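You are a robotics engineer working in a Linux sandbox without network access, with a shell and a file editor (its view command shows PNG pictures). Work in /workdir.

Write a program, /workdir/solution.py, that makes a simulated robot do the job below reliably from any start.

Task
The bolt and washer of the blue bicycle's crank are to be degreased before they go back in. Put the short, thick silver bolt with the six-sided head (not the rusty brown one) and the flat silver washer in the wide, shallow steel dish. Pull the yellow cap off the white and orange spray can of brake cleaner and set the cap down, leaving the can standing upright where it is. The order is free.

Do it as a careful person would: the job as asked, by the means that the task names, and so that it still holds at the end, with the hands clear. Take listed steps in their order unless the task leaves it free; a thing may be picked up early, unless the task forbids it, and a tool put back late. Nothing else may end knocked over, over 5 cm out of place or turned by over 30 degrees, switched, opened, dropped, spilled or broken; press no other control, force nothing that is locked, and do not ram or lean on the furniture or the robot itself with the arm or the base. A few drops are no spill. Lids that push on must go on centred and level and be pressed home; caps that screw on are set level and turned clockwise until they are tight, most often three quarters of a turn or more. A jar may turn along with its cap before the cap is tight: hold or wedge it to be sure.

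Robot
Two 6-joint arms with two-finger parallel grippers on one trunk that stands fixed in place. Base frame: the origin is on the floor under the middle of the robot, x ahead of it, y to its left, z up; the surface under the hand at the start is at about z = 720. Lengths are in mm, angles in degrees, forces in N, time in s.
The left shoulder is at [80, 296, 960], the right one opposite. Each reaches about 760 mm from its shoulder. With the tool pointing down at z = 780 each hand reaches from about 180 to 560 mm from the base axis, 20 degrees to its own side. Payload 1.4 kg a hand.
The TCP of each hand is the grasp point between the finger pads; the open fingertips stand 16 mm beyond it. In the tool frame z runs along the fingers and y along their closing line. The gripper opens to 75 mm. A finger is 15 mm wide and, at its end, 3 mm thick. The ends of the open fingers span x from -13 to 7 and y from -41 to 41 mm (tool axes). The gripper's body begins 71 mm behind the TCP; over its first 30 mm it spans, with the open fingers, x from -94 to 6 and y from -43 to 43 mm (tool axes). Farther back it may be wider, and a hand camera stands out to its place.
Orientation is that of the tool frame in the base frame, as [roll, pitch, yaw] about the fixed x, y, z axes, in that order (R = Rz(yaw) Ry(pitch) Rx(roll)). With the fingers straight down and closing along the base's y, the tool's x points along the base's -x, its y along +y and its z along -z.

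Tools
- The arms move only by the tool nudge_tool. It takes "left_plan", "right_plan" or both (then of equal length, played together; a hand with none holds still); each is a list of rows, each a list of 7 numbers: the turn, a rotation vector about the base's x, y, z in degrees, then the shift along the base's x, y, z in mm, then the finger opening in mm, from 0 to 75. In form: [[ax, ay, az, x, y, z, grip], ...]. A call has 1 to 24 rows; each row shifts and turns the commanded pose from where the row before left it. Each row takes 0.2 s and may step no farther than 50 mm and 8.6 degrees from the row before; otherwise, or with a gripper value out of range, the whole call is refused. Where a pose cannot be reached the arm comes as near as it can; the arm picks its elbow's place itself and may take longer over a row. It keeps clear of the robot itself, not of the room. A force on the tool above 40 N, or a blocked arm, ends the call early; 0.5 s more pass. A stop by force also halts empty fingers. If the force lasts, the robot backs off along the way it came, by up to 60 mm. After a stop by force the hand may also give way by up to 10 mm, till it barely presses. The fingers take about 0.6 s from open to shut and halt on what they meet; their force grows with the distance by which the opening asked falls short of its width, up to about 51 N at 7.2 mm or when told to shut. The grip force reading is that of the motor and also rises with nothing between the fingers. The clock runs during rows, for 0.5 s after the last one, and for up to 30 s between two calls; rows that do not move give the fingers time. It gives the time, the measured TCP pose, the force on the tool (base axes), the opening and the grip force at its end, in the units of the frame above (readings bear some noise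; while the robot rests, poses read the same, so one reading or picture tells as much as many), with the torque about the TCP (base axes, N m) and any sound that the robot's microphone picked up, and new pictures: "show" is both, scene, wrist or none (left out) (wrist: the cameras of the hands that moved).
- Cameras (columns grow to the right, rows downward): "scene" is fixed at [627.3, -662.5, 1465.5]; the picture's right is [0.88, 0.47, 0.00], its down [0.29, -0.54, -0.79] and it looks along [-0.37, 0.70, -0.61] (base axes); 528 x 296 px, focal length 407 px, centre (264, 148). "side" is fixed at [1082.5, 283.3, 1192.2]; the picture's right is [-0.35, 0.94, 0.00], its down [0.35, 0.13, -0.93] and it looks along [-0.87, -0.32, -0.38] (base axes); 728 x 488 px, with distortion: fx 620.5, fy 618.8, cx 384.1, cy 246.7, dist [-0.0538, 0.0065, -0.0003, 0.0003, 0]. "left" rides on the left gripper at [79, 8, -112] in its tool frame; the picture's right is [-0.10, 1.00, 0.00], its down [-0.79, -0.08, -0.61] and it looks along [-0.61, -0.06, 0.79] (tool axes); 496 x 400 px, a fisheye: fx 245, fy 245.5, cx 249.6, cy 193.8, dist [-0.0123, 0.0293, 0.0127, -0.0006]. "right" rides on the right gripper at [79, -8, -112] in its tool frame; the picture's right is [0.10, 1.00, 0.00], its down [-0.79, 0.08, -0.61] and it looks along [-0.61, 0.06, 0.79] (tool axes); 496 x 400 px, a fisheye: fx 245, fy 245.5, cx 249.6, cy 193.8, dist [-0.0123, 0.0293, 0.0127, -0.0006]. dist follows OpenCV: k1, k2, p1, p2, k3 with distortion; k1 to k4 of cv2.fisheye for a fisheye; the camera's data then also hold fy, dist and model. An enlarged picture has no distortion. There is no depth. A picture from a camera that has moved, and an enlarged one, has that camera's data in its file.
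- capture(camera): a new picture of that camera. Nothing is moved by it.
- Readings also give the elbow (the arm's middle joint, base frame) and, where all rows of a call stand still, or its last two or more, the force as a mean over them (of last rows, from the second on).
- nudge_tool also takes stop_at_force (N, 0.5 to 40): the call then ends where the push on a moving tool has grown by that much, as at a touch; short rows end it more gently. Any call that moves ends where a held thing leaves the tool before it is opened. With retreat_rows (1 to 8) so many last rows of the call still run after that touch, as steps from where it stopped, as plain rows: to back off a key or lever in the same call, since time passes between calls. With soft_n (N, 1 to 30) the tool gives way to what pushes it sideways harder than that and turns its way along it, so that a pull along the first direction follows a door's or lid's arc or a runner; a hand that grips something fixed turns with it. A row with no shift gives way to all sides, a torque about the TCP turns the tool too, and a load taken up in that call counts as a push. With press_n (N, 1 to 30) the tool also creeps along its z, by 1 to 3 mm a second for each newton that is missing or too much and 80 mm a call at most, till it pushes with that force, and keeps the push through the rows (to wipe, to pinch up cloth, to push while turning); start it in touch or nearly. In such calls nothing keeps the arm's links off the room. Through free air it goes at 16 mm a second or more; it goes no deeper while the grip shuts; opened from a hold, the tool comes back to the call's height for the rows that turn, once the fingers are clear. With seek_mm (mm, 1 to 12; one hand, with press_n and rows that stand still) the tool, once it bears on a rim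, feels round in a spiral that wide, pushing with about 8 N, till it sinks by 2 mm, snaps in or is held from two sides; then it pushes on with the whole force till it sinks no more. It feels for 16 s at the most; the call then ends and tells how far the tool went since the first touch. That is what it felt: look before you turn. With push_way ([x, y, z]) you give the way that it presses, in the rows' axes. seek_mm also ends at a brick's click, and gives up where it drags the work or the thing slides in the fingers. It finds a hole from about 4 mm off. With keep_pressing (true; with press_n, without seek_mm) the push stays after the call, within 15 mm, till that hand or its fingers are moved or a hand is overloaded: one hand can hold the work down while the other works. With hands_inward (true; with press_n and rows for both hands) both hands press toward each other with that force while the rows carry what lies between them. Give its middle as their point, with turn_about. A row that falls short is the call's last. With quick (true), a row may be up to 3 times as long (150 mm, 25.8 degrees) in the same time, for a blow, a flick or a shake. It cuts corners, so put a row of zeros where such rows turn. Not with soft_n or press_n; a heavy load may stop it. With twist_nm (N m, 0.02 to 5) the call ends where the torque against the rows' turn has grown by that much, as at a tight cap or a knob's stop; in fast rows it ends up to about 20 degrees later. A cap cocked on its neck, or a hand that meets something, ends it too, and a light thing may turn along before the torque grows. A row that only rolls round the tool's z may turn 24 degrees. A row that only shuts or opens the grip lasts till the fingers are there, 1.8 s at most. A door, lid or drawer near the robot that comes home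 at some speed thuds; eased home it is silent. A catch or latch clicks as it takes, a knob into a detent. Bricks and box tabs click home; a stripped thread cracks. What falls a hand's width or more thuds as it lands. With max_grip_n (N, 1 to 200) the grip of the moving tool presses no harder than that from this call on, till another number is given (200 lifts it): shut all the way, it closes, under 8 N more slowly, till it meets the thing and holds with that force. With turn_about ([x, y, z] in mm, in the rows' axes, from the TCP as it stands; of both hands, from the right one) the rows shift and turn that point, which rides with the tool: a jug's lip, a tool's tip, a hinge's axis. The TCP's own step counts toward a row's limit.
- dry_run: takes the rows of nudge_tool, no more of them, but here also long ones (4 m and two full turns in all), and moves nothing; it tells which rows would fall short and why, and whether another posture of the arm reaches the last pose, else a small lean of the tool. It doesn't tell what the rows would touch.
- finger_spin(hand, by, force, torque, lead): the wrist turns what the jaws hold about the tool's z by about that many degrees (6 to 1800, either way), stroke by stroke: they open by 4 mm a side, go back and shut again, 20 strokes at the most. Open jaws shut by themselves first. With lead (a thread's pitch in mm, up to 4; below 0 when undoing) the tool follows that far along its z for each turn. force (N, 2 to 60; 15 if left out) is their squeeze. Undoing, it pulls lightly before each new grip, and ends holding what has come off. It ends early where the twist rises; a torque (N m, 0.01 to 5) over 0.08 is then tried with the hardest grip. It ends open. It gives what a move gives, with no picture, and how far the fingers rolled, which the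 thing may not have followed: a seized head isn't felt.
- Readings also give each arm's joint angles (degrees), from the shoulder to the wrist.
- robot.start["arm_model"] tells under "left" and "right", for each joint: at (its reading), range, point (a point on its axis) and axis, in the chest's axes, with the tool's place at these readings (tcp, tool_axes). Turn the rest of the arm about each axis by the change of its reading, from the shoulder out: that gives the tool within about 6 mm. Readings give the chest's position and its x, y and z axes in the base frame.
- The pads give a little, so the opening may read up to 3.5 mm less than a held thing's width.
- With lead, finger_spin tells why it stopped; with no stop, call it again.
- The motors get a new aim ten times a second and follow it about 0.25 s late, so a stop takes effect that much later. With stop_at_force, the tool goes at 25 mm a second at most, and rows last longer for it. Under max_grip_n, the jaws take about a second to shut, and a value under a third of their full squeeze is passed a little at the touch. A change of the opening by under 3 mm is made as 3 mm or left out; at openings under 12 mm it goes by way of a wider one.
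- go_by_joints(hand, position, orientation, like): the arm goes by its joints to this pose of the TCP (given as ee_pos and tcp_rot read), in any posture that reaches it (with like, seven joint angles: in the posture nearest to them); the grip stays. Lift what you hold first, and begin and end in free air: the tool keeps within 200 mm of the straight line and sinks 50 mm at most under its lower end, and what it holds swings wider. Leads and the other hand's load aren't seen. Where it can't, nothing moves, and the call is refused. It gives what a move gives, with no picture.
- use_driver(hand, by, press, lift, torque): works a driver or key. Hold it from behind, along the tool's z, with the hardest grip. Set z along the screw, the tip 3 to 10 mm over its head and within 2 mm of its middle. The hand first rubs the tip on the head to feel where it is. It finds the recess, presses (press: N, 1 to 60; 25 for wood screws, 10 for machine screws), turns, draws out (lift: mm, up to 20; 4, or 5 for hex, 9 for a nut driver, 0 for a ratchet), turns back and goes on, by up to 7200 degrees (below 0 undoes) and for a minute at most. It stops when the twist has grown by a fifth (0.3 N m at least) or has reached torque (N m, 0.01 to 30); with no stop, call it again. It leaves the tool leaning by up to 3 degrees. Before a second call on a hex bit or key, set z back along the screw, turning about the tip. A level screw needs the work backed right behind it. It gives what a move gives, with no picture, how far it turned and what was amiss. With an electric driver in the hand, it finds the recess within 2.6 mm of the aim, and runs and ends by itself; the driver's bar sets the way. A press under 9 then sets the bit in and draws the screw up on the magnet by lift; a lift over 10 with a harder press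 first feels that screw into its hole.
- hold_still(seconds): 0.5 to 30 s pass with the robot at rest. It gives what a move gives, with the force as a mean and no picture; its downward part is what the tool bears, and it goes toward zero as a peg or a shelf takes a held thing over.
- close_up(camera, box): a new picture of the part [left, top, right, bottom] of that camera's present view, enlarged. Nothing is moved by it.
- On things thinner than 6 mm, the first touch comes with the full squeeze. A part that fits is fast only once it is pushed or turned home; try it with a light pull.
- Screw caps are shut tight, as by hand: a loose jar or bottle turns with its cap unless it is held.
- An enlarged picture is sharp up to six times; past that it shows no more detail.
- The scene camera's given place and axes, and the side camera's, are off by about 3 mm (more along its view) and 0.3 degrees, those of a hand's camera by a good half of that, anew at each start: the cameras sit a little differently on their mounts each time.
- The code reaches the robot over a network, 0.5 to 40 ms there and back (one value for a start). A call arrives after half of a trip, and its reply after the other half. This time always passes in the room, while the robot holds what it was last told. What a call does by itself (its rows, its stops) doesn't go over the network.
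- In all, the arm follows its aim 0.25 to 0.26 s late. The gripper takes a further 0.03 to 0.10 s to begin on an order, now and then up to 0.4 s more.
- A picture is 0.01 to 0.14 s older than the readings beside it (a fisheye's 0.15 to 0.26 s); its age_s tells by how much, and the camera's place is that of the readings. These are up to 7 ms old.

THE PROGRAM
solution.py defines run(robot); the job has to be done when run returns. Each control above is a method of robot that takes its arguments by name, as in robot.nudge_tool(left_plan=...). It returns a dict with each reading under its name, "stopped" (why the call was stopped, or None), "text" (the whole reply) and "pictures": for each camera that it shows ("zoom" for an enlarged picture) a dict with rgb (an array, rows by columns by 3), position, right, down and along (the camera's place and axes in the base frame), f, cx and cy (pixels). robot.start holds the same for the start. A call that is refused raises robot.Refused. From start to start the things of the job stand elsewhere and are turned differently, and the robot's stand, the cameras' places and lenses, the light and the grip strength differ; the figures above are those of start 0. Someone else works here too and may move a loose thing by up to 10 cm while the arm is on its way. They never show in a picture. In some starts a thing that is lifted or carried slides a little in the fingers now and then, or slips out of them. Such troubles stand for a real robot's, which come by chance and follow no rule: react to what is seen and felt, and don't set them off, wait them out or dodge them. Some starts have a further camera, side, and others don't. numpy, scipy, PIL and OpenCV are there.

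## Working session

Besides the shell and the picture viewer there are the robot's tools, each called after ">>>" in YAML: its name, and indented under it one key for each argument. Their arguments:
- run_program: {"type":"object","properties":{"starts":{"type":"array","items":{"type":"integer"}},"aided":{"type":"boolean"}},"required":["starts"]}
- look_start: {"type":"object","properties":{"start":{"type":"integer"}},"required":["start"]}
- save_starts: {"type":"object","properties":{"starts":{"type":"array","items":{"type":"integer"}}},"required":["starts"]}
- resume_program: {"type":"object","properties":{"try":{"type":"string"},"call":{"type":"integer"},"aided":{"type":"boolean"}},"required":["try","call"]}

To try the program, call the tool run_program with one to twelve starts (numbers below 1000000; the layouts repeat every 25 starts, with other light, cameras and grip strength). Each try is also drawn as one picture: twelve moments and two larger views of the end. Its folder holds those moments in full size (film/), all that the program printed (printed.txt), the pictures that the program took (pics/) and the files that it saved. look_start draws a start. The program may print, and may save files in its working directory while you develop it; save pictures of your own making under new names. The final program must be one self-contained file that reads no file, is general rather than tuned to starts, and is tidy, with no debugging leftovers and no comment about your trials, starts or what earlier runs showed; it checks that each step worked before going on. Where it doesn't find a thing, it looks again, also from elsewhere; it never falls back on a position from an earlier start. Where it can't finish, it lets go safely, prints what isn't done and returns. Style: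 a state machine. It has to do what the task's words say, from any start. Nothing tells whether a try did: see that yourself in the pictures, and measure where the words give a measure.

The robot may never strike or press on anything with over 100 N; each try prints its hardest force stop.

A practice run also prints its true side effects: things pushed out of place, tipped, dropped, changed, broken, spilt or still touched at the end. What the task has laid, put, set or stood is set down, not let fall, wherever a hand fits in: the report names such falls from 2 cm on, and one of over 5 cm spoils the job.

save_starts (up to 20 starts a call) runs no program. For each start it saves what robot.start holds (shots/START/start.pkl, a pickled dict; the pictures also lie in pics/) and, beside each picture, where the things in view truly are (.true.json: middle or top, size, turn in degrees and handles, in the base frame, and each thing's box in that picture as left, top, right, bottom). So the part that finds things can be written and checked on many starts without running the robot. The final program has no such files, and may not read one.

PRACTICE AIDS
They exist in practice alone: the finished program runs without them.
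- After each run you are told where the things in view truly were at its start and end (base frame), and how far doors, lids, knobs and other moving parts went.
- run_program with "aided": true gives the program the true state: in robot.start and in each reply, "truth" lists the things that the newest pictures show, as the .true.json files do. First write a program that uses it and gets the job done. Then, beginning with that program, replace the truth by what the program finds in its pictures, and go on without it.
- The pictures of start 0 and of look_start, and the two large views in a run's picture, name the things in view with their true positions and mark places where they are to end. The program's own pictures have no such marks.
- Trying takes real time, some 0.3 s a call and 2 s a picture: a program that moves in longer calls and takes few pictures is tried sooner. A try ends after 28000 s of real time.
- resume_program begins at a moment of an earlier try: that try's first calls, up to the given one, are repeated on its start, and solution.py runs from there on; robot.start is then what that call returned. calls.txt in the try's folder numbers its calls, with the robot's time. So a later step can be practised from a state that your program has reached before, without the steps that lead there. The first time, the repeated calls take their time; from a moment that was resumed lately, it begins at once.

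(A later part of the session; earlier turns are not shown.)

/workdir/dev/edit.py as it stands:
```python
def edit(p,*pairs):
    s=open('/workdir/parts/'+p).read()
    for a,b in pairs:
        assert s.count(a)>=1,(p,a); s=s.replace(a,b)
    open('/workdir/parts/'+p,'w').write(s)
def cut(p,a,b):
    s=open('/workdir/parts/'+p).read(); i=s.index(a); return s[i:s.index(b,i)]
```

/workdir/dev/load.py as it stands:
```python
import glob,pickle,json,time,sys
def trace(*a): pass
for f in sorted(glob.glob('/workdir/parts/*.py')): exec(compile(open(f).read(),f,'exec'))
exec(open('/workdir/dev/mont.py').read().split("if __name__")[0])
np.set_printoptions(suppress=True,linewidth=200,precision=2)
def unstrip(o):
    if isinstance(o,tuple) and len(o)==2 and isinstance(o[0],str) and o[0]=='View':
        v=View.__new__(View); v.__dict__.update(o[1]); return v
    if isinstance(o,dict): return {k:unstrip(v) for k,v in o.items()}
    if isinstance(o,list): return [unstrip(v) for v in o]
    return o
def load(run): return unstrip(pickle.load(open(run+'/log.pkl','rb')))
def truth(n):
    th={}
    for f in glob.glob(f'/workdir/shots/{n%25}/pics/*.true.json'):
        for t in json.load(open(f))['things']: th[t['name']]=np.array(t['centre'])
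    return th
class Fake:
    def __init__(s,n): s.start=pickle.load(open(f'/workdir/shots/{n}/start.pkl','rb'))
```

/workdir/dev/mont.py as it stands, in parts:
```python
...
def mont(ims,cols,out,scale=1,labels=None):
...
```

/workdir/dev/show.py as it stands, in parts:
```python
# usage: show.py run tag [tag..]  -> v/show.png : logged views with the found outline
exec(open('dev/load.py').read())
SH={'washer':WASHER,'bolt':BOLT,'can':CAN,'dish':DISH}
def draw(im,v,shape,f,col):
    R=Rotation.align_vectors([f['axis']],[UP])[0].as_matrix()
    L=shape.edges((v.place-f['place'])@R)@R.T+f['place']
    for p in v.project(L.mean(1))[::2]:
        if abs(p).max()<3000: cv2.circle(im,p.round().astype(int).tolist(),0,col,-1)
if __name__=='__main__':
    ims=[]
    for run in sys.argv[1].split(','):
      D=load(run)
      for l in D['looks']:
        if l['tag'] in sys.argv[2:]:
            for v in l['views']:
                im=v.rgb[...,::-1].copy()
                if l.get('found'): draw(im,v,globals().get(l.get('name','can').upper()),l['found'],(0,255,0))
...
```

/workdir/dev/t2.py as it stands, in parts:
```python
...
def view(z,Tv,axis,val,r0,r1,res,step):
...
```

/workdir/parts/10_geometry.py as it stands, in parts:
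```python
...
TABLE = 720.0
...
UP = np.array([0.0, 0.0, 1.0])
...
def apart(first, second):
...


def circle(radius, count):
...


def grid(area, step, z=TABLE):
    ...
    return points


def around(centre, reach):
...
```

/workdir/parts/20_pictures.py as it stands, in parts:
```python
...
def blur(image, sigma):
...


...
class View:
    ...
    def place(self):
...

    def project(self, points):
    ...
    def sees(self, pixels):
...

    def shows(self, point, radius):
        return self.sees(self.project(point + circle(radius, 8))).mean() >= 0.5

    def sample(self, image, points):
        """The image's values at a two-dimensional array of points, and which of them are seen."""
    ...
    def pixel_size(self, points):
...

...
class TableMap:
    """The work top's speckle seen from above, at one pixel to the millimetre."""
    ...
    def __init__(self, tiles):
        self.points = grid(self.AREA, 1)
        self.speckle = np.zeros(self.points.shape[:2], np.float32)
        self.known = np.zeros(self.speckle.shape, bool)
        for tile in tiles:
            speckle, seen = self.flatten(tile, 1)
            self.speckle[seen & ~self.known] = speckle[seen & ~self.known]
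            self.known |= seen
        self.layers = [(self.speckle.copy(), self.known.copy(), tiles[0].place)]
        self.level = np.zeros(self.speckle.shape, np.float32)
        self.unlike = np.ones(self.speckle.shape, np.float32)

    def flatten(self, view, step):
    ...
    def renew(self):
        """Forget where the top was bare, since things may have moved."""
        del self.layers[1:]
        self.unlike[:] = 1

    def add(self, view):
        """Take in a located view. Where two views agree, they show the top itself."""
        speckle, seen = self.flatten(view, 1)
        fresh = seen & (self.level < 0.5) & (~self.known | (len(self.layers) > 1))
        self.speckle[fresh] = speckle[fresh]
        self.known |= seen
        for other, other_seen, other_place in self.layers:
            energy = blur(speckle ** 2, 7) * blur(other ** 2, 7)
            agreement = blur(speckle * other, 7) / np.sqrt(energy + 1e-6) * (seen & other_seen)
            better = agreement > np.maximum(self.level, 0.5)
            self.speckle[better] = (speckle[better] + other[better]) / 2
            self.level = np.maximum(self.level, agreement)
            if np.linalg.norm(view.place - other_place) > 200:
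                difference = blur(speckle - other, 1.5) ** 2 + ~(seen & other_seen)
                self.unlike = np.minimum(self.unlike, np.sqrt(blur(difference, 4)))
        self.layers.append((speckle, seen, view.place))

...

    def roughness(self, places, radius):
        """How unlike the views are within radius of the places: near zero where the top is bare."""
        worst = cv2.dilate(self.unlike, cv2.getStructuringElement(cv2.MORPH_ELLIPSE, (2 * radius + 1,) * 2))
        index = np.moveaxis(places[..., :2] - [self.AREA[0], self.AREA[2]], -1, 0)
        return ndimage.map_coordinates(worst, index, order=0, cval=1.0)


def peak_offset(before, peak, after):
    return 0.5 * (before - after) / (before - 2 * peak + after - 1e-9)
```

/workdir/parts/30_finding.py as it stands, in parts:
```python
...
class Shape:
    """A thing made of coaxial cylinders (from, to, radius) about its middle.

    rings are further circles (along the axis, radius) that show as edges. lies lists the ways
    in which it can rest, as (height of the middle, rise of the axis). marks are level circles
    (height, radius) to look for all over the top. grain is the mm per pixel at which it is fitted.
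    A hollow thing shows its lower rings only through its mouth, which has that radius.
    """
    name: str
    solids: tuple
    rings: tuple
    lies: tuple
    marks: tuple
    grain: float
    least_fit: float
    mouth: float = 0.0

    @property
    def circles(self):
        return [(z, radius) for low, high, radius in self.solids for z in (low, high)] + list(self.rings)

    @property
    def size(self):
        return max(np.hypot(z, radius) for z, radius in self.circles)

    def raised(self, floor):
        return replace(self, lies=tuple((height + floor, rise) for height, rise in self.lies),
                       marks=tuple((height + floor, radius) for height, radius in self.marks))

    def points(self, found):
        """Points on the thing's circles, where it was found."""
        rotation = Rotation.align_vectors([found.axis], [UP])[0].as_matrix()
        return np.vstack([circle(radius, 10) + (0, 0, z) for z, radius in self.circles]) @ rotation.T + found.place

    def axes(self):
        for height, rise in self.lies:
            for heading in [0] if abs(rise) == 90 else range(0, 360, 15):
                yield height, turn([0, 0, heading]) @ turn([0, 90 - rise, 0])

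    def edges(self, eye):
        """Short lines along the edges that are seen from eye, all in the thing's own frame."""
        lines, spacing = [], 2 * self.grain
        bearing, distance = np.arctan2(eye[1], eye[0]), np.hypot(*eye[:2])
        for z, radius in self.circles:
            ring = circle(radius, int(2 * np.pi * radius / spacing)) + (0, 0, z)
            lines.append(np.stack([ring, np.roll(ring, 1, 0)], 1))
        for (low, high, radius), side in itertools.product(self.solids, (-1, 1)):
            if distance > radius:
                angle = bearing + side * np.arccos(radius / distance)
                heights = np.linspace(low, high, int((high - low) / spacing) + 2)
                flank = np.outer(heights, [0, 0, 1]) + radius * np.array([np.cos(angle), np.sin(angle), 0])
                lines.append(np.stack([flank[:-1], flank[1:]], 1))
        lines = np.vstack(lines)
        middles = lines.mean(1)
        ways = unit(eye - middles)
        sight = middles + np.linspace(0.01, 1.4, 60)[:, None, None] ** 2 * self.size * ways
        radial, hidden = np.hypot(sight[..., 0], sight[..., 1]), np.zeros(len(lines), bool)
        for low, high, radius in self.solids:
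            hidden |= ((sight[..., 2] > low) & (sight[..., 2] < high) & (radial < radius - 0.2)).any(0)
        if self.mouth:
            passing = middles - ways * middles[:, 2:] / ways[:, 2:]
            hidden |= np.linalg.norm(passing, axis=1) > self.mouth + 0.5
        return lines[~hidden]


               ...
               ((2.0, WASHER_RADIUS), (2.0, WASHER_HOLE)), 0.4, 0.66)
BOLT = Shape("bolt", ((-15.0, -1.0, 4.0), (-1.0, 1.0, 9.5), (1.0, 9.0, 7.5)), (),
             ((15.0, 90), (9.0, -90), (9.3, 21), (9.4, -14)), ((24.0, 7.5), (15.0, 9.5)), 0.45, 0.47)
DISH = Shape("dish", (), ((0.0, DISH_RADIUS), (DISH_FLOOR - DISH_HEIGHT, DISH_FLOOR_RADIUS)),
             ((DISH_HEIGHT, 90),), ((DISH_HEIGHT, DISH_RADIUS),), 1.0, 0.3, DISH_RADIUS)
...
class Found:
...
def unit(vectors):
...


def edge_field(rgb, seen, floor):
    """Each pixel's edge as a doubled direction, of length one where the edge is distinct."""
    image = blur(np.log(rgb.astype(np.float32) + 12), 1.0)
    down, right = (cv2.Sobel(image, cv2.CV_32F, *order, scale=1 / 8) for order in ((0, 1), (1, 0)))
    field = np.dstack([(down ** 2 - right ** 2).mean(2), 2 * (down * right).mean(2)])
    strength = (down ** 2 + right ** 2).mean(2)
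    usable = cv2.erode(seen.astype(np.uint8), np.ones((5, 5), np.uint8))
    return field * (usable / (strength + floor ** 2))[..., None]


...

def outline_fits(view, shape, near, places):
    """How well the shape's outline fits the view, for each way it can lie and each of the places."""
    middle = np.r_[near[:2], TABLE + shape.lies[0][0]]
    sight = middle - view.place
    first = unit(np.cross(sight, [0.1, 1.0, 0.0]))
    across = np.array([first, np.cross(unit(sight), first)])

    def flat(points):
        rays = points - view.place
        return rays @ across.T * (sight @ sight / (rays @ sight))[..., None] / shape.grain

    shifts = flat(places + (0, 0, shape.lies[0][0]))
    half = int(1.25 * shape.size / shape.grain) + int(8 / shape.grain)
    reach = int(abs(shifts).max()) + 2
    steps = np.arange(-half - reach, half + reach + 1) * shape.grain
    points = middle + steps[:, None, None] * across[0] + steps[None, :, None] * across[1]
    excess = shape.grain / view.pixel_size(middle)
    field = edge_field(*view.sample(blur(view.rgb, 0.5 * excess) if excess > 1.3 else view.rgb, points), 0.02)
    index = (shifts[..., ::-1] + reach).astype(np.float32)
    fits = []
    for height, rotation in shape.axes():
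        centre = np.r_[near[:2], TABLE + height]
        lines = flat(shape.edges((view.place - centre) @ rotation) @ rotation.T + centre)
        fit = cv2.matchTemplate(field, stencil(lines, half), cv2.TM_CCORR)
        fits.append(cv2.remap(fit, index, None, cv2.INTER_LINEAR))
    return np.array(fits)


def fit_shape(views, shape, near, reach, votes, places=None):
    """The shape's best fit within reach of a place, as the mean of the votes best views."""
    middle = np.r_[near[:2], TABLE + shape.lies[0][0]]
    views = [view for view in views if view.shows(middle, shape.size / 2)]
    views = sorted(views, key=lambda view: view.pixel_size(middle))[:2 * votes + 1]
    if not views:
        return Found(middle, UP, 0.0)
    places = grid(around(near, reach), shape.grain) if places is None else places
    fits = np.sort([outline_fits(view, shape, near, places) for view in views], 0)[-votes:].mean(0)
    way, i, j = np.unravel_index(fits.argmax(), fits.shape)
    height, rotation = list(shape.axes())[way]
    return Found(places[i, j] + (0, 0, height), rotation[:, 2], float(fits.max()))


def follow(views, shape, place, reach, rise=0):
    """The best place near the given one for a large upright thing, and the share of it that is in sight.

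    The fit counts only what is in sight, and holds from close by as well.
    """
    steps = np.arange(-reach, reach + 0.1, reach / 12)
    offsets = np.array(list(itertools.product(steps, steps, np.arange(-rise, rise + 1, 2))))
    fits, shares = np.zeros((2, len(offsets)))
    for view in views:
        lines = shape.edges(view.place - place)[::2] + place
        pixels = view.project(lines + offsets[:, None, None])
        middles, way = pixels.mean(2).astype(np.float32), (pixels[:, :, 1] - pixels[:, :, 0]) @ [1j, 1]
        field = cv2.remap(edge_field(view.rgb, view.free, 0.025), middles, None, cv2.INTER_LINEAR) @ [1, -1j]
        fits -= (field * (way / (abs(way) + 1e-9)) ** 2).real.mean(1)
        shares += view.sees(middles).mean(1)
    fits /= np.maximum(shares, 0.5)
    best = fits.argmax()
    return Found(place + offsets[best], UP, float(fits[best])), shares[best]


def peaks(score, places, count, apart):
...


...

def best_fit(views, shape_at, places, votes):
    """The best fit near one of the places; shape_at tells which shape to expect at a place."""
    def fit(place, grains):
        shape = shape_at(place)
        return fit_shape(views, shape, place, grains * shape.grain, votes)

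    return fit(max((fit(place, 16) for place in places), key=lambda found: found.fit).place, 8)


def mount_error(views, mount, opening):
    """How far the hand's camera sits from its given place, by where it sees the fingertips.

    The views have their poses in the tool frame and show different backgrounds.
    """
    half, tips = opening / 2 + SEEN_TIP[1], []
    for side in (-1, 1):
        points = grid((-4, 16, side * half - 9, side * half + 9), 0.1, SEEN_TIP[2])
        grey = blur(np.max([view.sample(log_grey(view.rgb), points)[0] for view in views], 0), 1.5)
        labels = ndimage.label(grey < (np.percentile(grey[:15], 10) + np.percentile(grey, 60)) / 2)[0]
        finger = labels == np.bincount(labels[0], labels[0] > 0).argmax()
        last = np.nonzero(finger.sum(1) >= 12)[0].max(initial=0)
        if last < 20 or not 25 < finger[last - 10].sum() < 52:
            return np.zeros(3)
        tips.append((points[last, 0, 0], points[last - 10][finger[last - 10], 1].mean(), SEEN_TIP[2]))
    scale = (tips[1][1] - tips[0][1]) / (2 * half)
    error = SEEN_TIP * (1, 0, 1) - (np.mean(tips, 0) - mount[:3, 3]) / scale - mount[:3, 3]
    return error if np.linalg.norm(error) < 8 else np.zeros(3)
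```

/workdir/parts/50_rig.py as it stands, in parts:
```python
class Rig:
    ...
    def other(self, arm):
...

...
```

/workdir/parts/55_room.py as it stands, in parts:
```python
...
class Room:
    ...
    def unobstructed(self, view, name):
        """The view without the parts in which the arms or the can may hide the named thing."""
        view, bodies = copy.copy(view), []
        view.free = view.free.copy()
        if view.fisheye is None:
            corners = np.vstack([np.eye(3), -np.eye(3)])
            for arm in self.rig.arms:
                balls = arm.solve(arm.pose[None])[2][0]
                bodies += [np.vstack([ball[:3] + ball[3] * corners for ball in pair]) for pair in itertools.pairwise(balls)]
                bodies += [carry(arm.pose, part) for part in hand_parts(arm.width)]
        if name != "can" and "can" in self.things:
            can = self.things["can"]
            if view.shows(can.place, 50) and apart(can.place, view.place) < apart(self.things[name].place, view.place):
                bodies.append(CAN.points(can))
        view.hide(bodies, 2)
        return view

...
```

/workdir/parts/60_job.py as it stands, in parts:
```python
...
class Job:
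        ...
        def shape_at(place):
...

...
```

```bash
cd /workdir && cat > /tmp/e.py <<'E'
exec(open('dev/edit.py').read())
edit('30_finding.py',
('''    A hollow thing shows its lower rings only through its mouth, which has that radius.
''','''    A hollow thing shows its lower rings only through its mouth, which has that radius.
    A head (from, to, radius) is a six-sided prism.
'''),
('''    mouth: float = 0.0
''','''    mouth: float = 0.0
    head: tuple = ()
'''),
('''        return [(z, radius) for low, high, radius in self.solids for z in (low, high)] + list(self.rings)
''','''        return [(z, radius) for low, high, radius in self.solids for z in (low, high)] + list(self.rings)

    @property
    def rounded(self):
        """The shape with a round head, which fits roughly however the head is turned."""
        if not self.head:
            return self
        return replace(self, solids=self.solids + ((*self.head[:2], 0.94 * self.head[2]),), head=())
'''),
('''for z, radius in self.circles]) @ rotation.T + found.place
''','''for z, radius in self.rounded.circles]) @ rotation.T + found.place
'''),
(cut('30_finding.py','    def axes(self)','    def edges'),'''    def attitudes(self, near=None):
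        """The heights and rotations in which the thing can rest: all, or in fine steps near an axis."""
        headings, rolls = (range(0, 360, 15), [0]) if near is None else (range(0, 360, 6), range(0, 60, 12))
        for height, rise in self.lies:
            for heading, roll in itertools.product([0] if abs(rise) == 90 else headings, rolls):
                rotation = Rotation.from_euler("ZYZ", [heading, 90 - rise, roll], degrees=True).as_matrix()
                if near is None or rotation[:, 2] @ near > 0.965:
                    yield height, rotation

'''),
(cut('30_finding.py','''                heights = np.linspace(low, high''','''        if self.mouth:'''),'''                flank = radius * np.array([np.cos(angle), np.sin(angle), 0])
                lines.append(dashes(flank + low * UP, flank + high * UP, spacing))
        if self.head:
            lower, upper = (circle(self.head[2], 6) + z * UP for z in self.head[:2])
            ends = (lower, upper), (lower, np.roll(lower, 1, 0)), (upper, np.roll(upper, 1, 0))
            lines += [dashes(start, end, spacing) for starts, stops in ends for start, end in zip(starts, stops)]
        lines = np.vstack(lines)
        middles = lines.mean(1)
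        ways = unit(eye - middles)
        sight = middles + np.linspace(0.05, 1.4, 30)[:, None, None] ** 2 * self.size * ways
        radial, hidden = np.hypot(sight[..., 0], sight[..., 1]), np.zeros(len(lines), bool)
        bodies = [(low, high, radius - radial) for low, high, radius in self.solids]
        if self.head:
            faces = circle(1, 12)[1::2]
            bodies.append((*self.head[:2], faces[0, 0] * self.head[2] - (sight @ faces.T).max(-1)))
        for low, high, depth in bodies:
            hidden |= ((sight[..., 2] > low) & (sight[..., 2] < high) & (depth > 0.2)).any(0)
'''),
(cut('30_finding.py','BOLT = Shape','DISH = Shape'),'''BOLT = Shape("bolt", ((-15.5, -1.0, 4.0), (-1.0, 1.0, 9.5)), (),
             ((15.5, 90), (8.5, -90), (9.1, 22), (9.5, 11), (9.5, 0), (9.5, -9), (9.3, -18)),
             ((24.0, 7.5), (15.5, 9.5)), 0.45, 0.55, head=(1.0, 8.5, 8.1))
'''),
('''def edge_field(''','''def dashes(start, end, spacing):
    points = np.linspace(start, end, int(np.linalg.norm(end - start) / spacing) + 2)
    return np.stack([points[:-1], points[1:]], 1)


def edge_field('''),
('def outline_fits(view, shape, near, places):','def outline_fits(view, shape, attitudes, near, places):'),
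('''for each way it can lie and each of the places."""''','''for each attitude and each of the places."""'''),
('for height, rotation in shape.axes():','for height, rotation in attitudes:'),
(cut('30_finding.py','def fit_shape','def follow'),'''def matches(views, shape, attitudes, near, reach, votes):
    """The three best fits within reach of a place, each as the mean of the votes best views."""
    attitudes, places = list(attitudes), grid(around(near, reach), shape.grain)
    fits = np.sort([outline_fits(view, shape, attitudes, near, places) for view in views], 0)[-votes:].mean(0)
    for _ in range(3):
        way, i, j = np.unravel_index(fits.argmax(), fits.shape)
        height, rotation = attitudes[way]
        yield Found(places[i, j] + height * UP, rotation[:, 2], float(fits.max()))
        alike = np.array([other[:, 2] @ rotation[:, 2] > 0.9 for _, other in attitudes])
        fits[alike[:, None, None] & (apart(places, places[i, j]) < shape.size / 2)] = -1


def fit_shape(views, shape, near, reach, votes):
    """The shape's best fit within reach of a place."""
    middle = np.r_[near[:2], TABLE + shape.lies[0][0]]
    views = [view for view in views if view.shows(middle, shape.size / 2)]
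    views = sorted(views, key=lambda view: view.pixel_size(middle))[:2 * votes + 1]
    if not views:
        return Found(middle, UP, 0.0)
    rough = matches(views, shape.rounded, shape.attitudes(), near, reach, votes)
    if not shape.head:
        return next(rough)
    fine = [next(matches(views, shape, shape.attitudes(found.axis), found.place, 4, votes)) for found in rough]
    return max(fine, key=lambda found: found.fit)


'''))
E
python3 /tmp/e.py; cat > dev/t22.py <<'E'
import sys; __name__='m'
exec(open('dev/show.py').read())
for run in sorted(glob.glob('runs/01[45]_start*')):
    for l in load(run)['looks']:
        if l['tag'] in('sight','spot','check') and l['name']=='bolt':
            p=l['found']['place']; dish=p[1]>100; t=time.time()
            f=fit_shape(l['views'],BOLT.raised(13*dish),p,45 if dish else 14,1)
            print(run,l['call'],'%.2f ->'%l['found']['fit'],f.place,f.axis,'%.2f  %.1fs'%(f.fit,time.time()-t))
E
python3 dev/t22.py
```

```text
runs/014_start0 142 0.62 -> [430.25 -80.3  735.5 ] [0. 0. 1.] 0.67  0.6s
runs/014_start0 146 0.67 -> [430.2 -79.9 735.5] [0. 0. 1.] 0.68  0.7s
runs/014_start0 155 0.66 -> [430.15 -79.95 735.5 ] [0. 0. 1.] 0.67  0.7s
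runs/014_start12 144 0.59 -> [ 537.8 -294.5  735.5] [0. 0. 1.] 0.67  0.5s
runs/014_start12 148 0.10 -> [ 558.9  -289.15  729.3 ] [ 0.9  -0.29 -0.31] 0.13  0.8s
runs/014_start3 144 0.60 -> [ 488.3  -175.25  735.5 ] [0. 0. 1.] 0.66  0.6s
runs/014_start3 148 0.10 -> [ 478.35 -154.6   729.5 ] [-0.98  0.    0.19] 0.14  0.8s
runs/014_start7 153 0.65 -> [ 560.3  -212.15  735.5 ] [0. 0. 1.] 0.64  0.6s
runs/014_start7 157 0.67 -> [ 560.7 -212.2  735.5] [0. 0. 1.] 0.66  0.7s
runs/014_start7 165 0.64 -> [ 560.65 -211.8   735.5 ] [0. 0. 1.] 0.63  0.7s
runs/014_start7 193 0.71 -> [477.51 219.78 742.1 ] [-0.62 -0.69  0.37] 0.73  1.3s
runs/015_start0 163 0.61 -> [430.25 -79.85 735.5 ] [0. 0. 1.] 0.68  0.6s
runs/015_start0 167 0.68 -> [430.2 -79.9 735.5] [0. 0. 1.] 0.70  0.7s
runs/015_start0 175 0.66 -> [430.15 -79.95 735.5 ] [0. 0. 1.] 0.66  0.7s
runs/015_start0 216 0.52 -> [491.2  265.69 748.5 ] [0. 0. 1.] 0.51  1.2s
runs/015_start12 157 0.61 -> [ 540.95 -293.6   735.5 ] [0. 0. 1.] 0.68  0.5s
runs/015_start12 161 0.66 -> [ 538.65 -294.55  735.5 ] [0. 0. 1.] 0.72  0.7s
runs/015_start12 168 0.64 -> [ 538.6  -294.15  735.5 ] [0. 0. 1.] 0.67  0.7s
runs/015_start12 210 0.41 -> [421.3  240.17 742.1 ] [-0.69 -0.62  0.37] 0.45  1.4s
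runs/015_start12 355 0.47 -> [ 718.05 -126.4   729.1 ] [-0.62 -0.69  0.37] 0.43  0.7s
runs/015_start12 359 0.67 -> [ 717.1 -127.8  729.1] [-0.75 -0.54  0.37] 0.62  0.9s
runs/015_start12 367 0.67 -> [ 719.3  -126.95  729.3 ] [ 0.82  0.48 -0.31] 0.67  0.8s
runs/015_start3 154 0.61 -> [ 488.3  -175.25  735.5 ] [0. 0. 1.] 0.67  0.6s
runs/015_start3 158 0.60 -> [ 488.7  -174.85  735.5 ] [0. 0. 1.] 0.65  0.7s
runs/015_start3 166 0.63 -> [ 489.1 -174.9  735.5] [0. 0. 1.] 0.66  0.7s
runs/015_start3 204 0.50 -> [434.8  212.49 742.5 ] [-0.98 -0.21  0.  ] 0.67  1.4s
runs/015_start7 153 0.66 -> [ 560.3 -211.7  735.5] [0. 0. 1.] 0.65  0.6s
runs/015_start7 157 0.67 -> [ 560.7  -211.75  735.5 ] [0. 0. 1.] 0.66  0.7s
runs/015_start7 165 0.65 -> [ 561.1 -211.8  735.5] [0. 0. 1.] 0.63  0.7s
runs/015_start7 203 0.81 -> [486.16 206.36 742.1 ] [-0.62 -0.69  0.37] 0.82  1.4s
```

```bash
cd /workdir && cat > dev/t23.py <<'E'
import sys; __name__='m'
exec(open('dev/show.py').read())
S=[l for l in load('runs/015_start12')['looks'] if l['tag']=='survey']
ims=[]
for l in S[:3]:
    for p,fl in(((453,235.5),13),((718,-127),0),((756,-169),0),((774,-168),0),((410,270),13),((450,280),13)):
        p=np.array(p,float); o=[]
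        for votes in(1,2,3):
            f=fit_shape(l['close'],BOLT.raised(fl),p,10,votes); o.append('%.2f'%f.fit)
        print(l['call'],p,o,f.place,f.axis)
        if l is S[0] and p[0] in(453,):
            mid=np.r_[p,742]; V=sorted([v for v in l['close'] if v.shows(mid,8)],key=lambda v:v.pixel_size(mid))
            for v in V[:8]:
                im=v.rgb[...,::-1].copy(); draw(im,v,BOLT,f.__dict__,(0,255,0)); c=v.project(mid).astype(int); im=cv2.copyMakeBorder(im,80,80,80,80,0)[c[1]:c[1]+160,c[0]:c[0]+160]
                im=cv2.resize(im,(320,320)); cv2.putText(im,'%s %.2f'%(v.place.round(),v.pixel_size(mid)),(4,14),0,.5,(0,255,255)); ims.append(im)
mont(ims,4,'v/show.png')
E
python3 dev/t23.py
```

```text
281 [453.  235.5] ['0.59', '0.54', '0.52'] [452.05 233.2  742.3 ] [-0.82 -0.48 -0.31]
281 [ 718. -127.] ['0.63', '0.63', '0.62'] [ 718.4  -127.05  729.1 ] [-0.8  -0.46  0.37]
281 [ 756. -169.] ['0.43', '0.40', '0.38'] [ 754.6 -168.6  735.5] [0. 0. 1.]
281 [ 774. -168.] ['0.67', '0.65', '0.64'] [ 774.4  -167.15  729.1 ] [-0.93  0.    0.37]
281 [410. 270.] ['0.34', '0.33', '0.29'] [422.55 256.45 742.1 ] [-0.62 -0.69  0.37]
281 [450. 280.] ['0.19', '0.17', '0.14'] [460.3  272.75 742.1 ] [-0.93  0.    0.37]
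346 [453.  235.5] ['0.60', '0.59', '0.53'] [451.6  233.65 742.3 ] [-0.82 -0.48 -0.31]
346 [ 718. -127.] ['0.65', '0.65', '0.64'] [ 718.85 -126.6   729.1 ] [-0.8  -0.46  0.37]
346 [ 756. -169.] ['0.39', '0.39', '0.38'] [ 758.2  -169.95  735.5 ] [0. 0. 1.]
346 [ 774. -168.] ['0.64', '0.64', '0.63'] [ 774.4 -167.6  729.3] [ 0.93 -0.2  -0.31]
346 [410. 270.] ['0.30', '0.31', '0.30'] [423.45 259.15 742.1 ] [-0.62 -0.69  0.37]
346 [450. 280.] ['0.14', '0.11', '0.13'] [446.8 286.7 742.1] [ 0.19 -0.91  0.37]
443 [453.  235.5] ['0.60', '0.55', '0.48'] [452.05 233.65 742.3 ] [-0.82 -0.48 -0.31]
443 [ 718. -127.] ['0.65', '0.64', '0.58'] [ 731.45 -115.35  729.1 ] [-0.8  -0.46  0.37]
443 [ 756. -169.] ['0.59', '0.58', '0.58'] [ 769.45 -167.7   729.3 ] [ 0.87  0.39 -0.31]
443 [ 774. -168.] ['0.65', '0.64', '0.63'] [ 770.8 -167.6  729.3] [ 0.87  0.39 -0.31]
443 [410. 270.] ['0.23', '0.23', '0.22'] [423.45 259.15 742.1 ] [-0.46 -0.8   0.37]
443 [450. 280.] ['0.16', '0.12', '0.12'] [449.5  287.15 742.1 ] [-0.75 -0.54  0.37]
```

View /workdir/v/show.png

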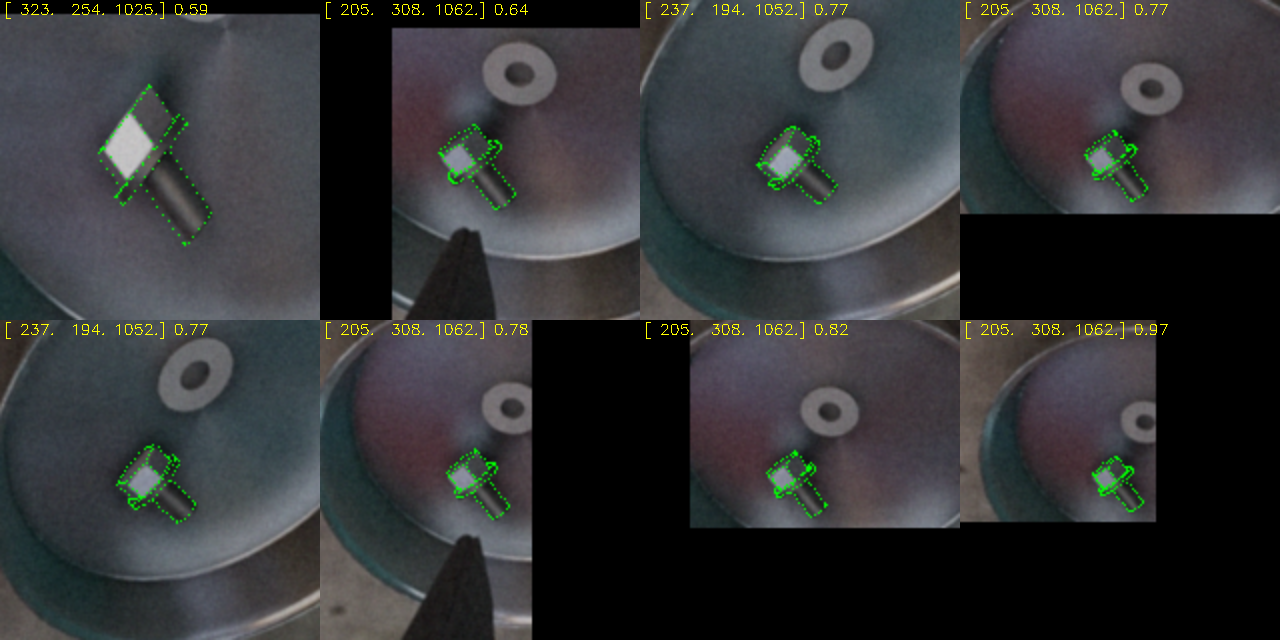

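```bash
cd /workdir && cat > dev/t24.py <<'E'
import sys; __name__='m'
exec(open('dev/show.py').read())
D=load('runs/015_start12')['looks']
first=[l['views'][0] for l in D if l['tag']=='watch'][:6]
S=[l for l in D if l['tag']=='survey']
M=TableMap.__new__(TableMap); M.points=grid(M.AREA,1)
F=[(*M.flatten(v,1),v.place) for v in first]
ims=[]
for l in (S[0],S[2]):
    sc=[]
    for v in l['wide']:
        s,seen=M.flatten(v,1)
        for f,fs,p in F:
            if np.linalg.norm(p-v.place)<40:
                print((p-v.place).round(1),end=' '); sc.append(np.sqrt(blur(blur(s-f,1.5)**2*(seen&fs),4)))
    print()
    for k in(2,3):
        c=np.sort(sc,0)[-k:].mean(0); P=peaks(c[40:630,180:1060],M.points[40:630,180:1060],10,20)
        print(k,[(p[:2].round().tolist(),round(float(c[int(p[0])-150,int(p[1])+600]),2)) for p in P])
    ims.append(cv2.cvtColor(np.clip(c*500,0,255).astype(np.uint8),cv2.COLOR_GRAY2BGR))
mont(ims,1,'v/show.png')
E
python3 dev/t24.py
```

```text
[ 3.  -3.8 -1.2] [-1.1  4.4  2.1] [-1.1  1.7  0.4] [ 1.5  3.5 -2.7] [-1.1  2.3  0.4] [-0.3 -1.9 -1.5] 
2 [([467.0, 234.0], 0.85), ([440.0, 245.0], 0.76), ([541.0, -297.0], 0.73), ([460.0, 253.0], 0.66), ([716.0, -218.0], 0.63), ([437.0, 265.0], 0.58), ([396.0, 9.0], 0.57), ([714.0, -340.0], 0.52), ([455.0, 218.0], 0.51), ([497.0, 261.0], 0.48)]
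3 [([464.0, 235.0], 0.79), ([541.0, -296.0], 0.7), ([442.0, 244.0], 0.66), ([435.0, 263.0], 0.57), ([397.0, 9.0], 0.53), ([459.0, 255.0], 0.52), ([457.0, 216.0], 0.47), ([422.0, 242.0], 0.45), ([716.0, -340.0], 0.43), ([482.0, 244.0], 0.43)]
[ 3.5 -3.5 -0.5] [ 0.9  2.6 -0.9] [-0.4  2.9  1.4] [ 0.5  3.8 -0.4] [-1.2  2.6  1.6] [-1.7 -1.7 -0.8] 
2 [([466.0, 234.0], 0.87), ([730.0, -125.0], 0.8), ([749.0, -106.0], 0.77), ([751.0, -126.0], 0.76), ([440.0, 245.0], 0.76), ([771.0, -122.0], 0.74), ([540.0, -296.0], 0.74), ([461.0, 255.0], 0.74), ([770.0, -102.0], 0.71), ([715.0, -214.0], 0.65)]
3 [([464.0, 234.0], 0.8), ([541.0, -296.0], 0.71), ([442.0, 244.0], 0.66), ([464.0, 254.0], 0.57), ([730.0, -125.0], 0.53), ([435.0, 263.0], 0.52), ([749.0, -106.0], 0.51), ([403.0, 15.0], 0.51), ([751.0, -126.0], 0.51), ([771.0, -122.0], 0.49)]
```

View /workdir/v/show.png

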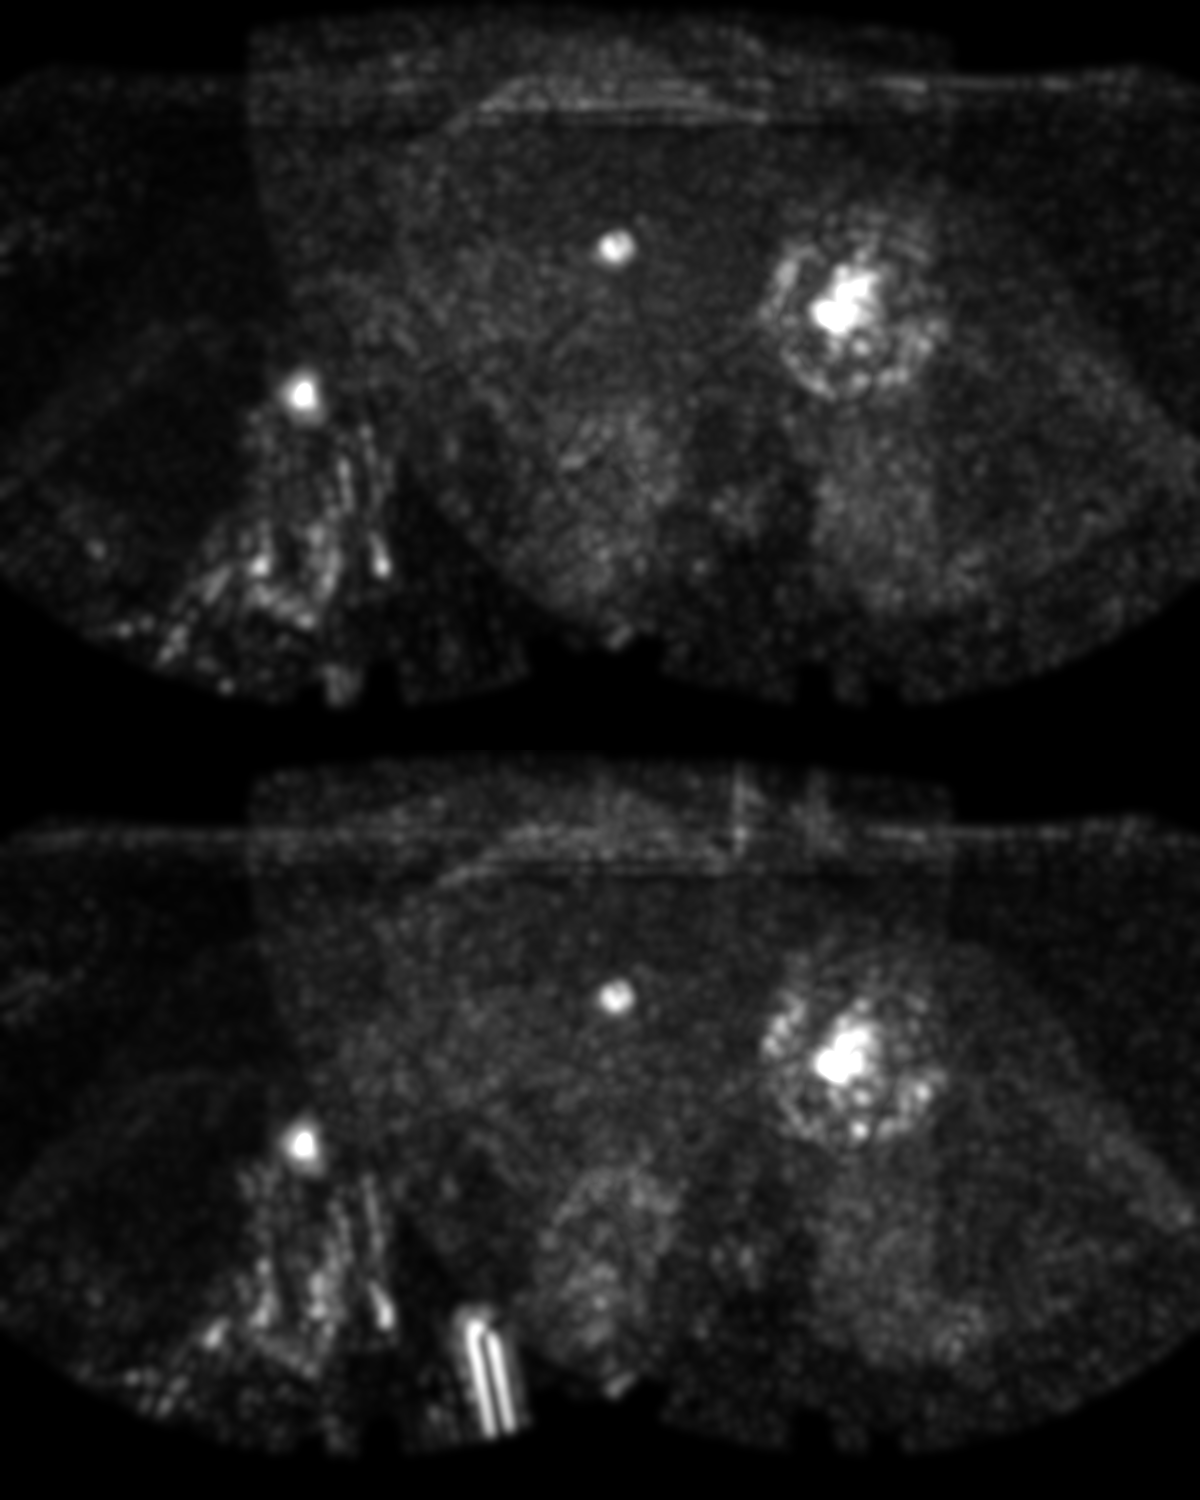

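```bash
cd /workdir && cat > /tmp/e.py <<'E'
exec(open('dev/edit.py').read())
edit('20_pictures.py',
('''    def shows(self, point, radius):
        return self.sees(self.project(point + circle(radius, 8))).mean() >= 0.5
''','''    def shows(self, point, radius):
        """The share of a disc about the point that is in sight."""
        return self.sees(self.project(point + np.vstack([circle(radius, 8), circle(radius / 2, 4)]))).mean()
'''),
('''        self.level = np.zeros(self.speckle.shape, np.float32)
''','''        self.first_layers = []
        self.level = np.zeros(self.speckle.shape, np.float32)
'''),
('''        del self.layers[1:]
''','''        self.first_layers = self.first_layers or self.layers[1:]
        del self.layers[1:]
'''),
('''                difference = blur(speckle - other, 1.5) ** 2 + ~(seen & other_seen)
                self.unlike = np.minimum(self.unlike, np.sqrt(blur(difference, 4)))
''','''                self.unlike = np.minimum(self.unlike, unlikeness(speckle, other, seen & other_seen, 1.0))
'''),
('''    def roughness(self''','''    def changes(self):
        """How much the top differs from what the first views from the same places showed."""
        scores = [unlikeness(speckle, first, seen & first_seen, 0.0)
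                  for (speckle, seen, place), (first, first_seen, first_place)
                  in itertools.product(self.layers, self.first_layers) if np.linalg.norm(place - first_place) < 30]
        return np.sort(scores + [0 * self.unlike], 0)[-3:].mean(0)

    def roughness(self'''),
('''def peak_offset''','''def unlikeness(first, second, seen, unseen):
    return np.sqrt(blur(np.where(seen, blur(first - second, 1.5) ** 2, unseen), 4))


def peak_offset'''))
edit('55_room.py',('if view.shows(can.place, 50) and','if view.shows(can.place, 50) > 0.4 and'))
edit('30_finding.py',
(cut('30_finding.py','def fit_shape','    if not views:'),'''def best_views(views, point, radius):
    """The views that show a point, the best first and no two from one place."""
    chosen, views = {}, [view for view in views if view.shows(point, radius) > 0.4]
    for view in sorted(views, key=lambda view: view.pixel_size(point) / view.shows(point, radius) ** 3):
        chosen.setdefault(tuple(view.place.round()), view)
    return list(chosen.values())


def fit_shape(views, shape, near, reach, votes):
    """The shape's best fit within reach of a place."""
    middle = np.r_[near[:2], TABLE + shape.lies[0][0]]
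    views = best_views(views, middle, shape.size + reach / 2)[:2 * votes]
'''),
(cut('30_finding.py','def best_fit','def mount_error'),'''def best_fit(views, shape_at, places, reach, votes):
    """The best fit within reach of one of the places; shape_at tells which shape to expect at a place."""
    best = max((fit_shape(views, shape_at(place), place, reach, votes) for place in places), key=lambda found: found.fit)
    return fit_shape(views, shape_at(best.place), best.place, reach / 2, votes)


'''))
E
python3 /tmp/e.py; head -c 900 dev/t6.py; cat > dev/t25.py <<'E'
exec(open('dev/load.py').read())
for n in map(int,sys.argv[1:]):
    D=load('runs/006_start%d'%n); print(n,D.keys(),[ (k,len(v)) for k,v in D.items() if isinstance(v,list)], [list(x.keys()) if isinstance(x,dict) else type(x) for x in D['looks'][:2]] if 'looks' in D else '')
E
python3 dev/t25.py 1
```

```text
exec(open('dev/load.py').read())
for n in map(int,sys.argv[1:]):
    D=load(f'runs/006_start{n}'); th=truth(n)
    tiles=D['scene']+[t for h in D['hand'] for t in h['tiles']]; wide=[View(D['start']['pictures']['scene'])]+[h['view'] for h in D['hand']]
    for shape,name,views,k in ((WASHER,'22 mm washer',tiles,4),(BOLT,'crank bolt',tiles,5),(DISH,'parts dish',wide,2),(CAN,'brake cleaner can',wide,2)):
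        t=time.time()
        sc,pl=mark_scores(views,shape,WORK_AREA) if shape is not CAN else cap_scores(views,WORK_AREA,CAP_FOOT)
        t1=time.time()-t; out=[]
        for p in peaks(sc,pl,k,2*shape.size):
            f=fit_shape(views,shape,p,8 if shape.grain<.5 else 14); s=sc[(pl==p).all(-1)][0]
            e=f.place[:2]-th[name][:2]
            out.append('%.2f/%.2f'%(s,f.fit)+(str(e.round(1)) if np.linalg.norm(e)<20 else '(%d,%d)'%tuple(p[:2]))+('L' if f.axis[2]<.9 else ''))
     1 dict_keys(['start', 'hand', 'scene']) [('hand', 6), ('scene', 9)] 
```

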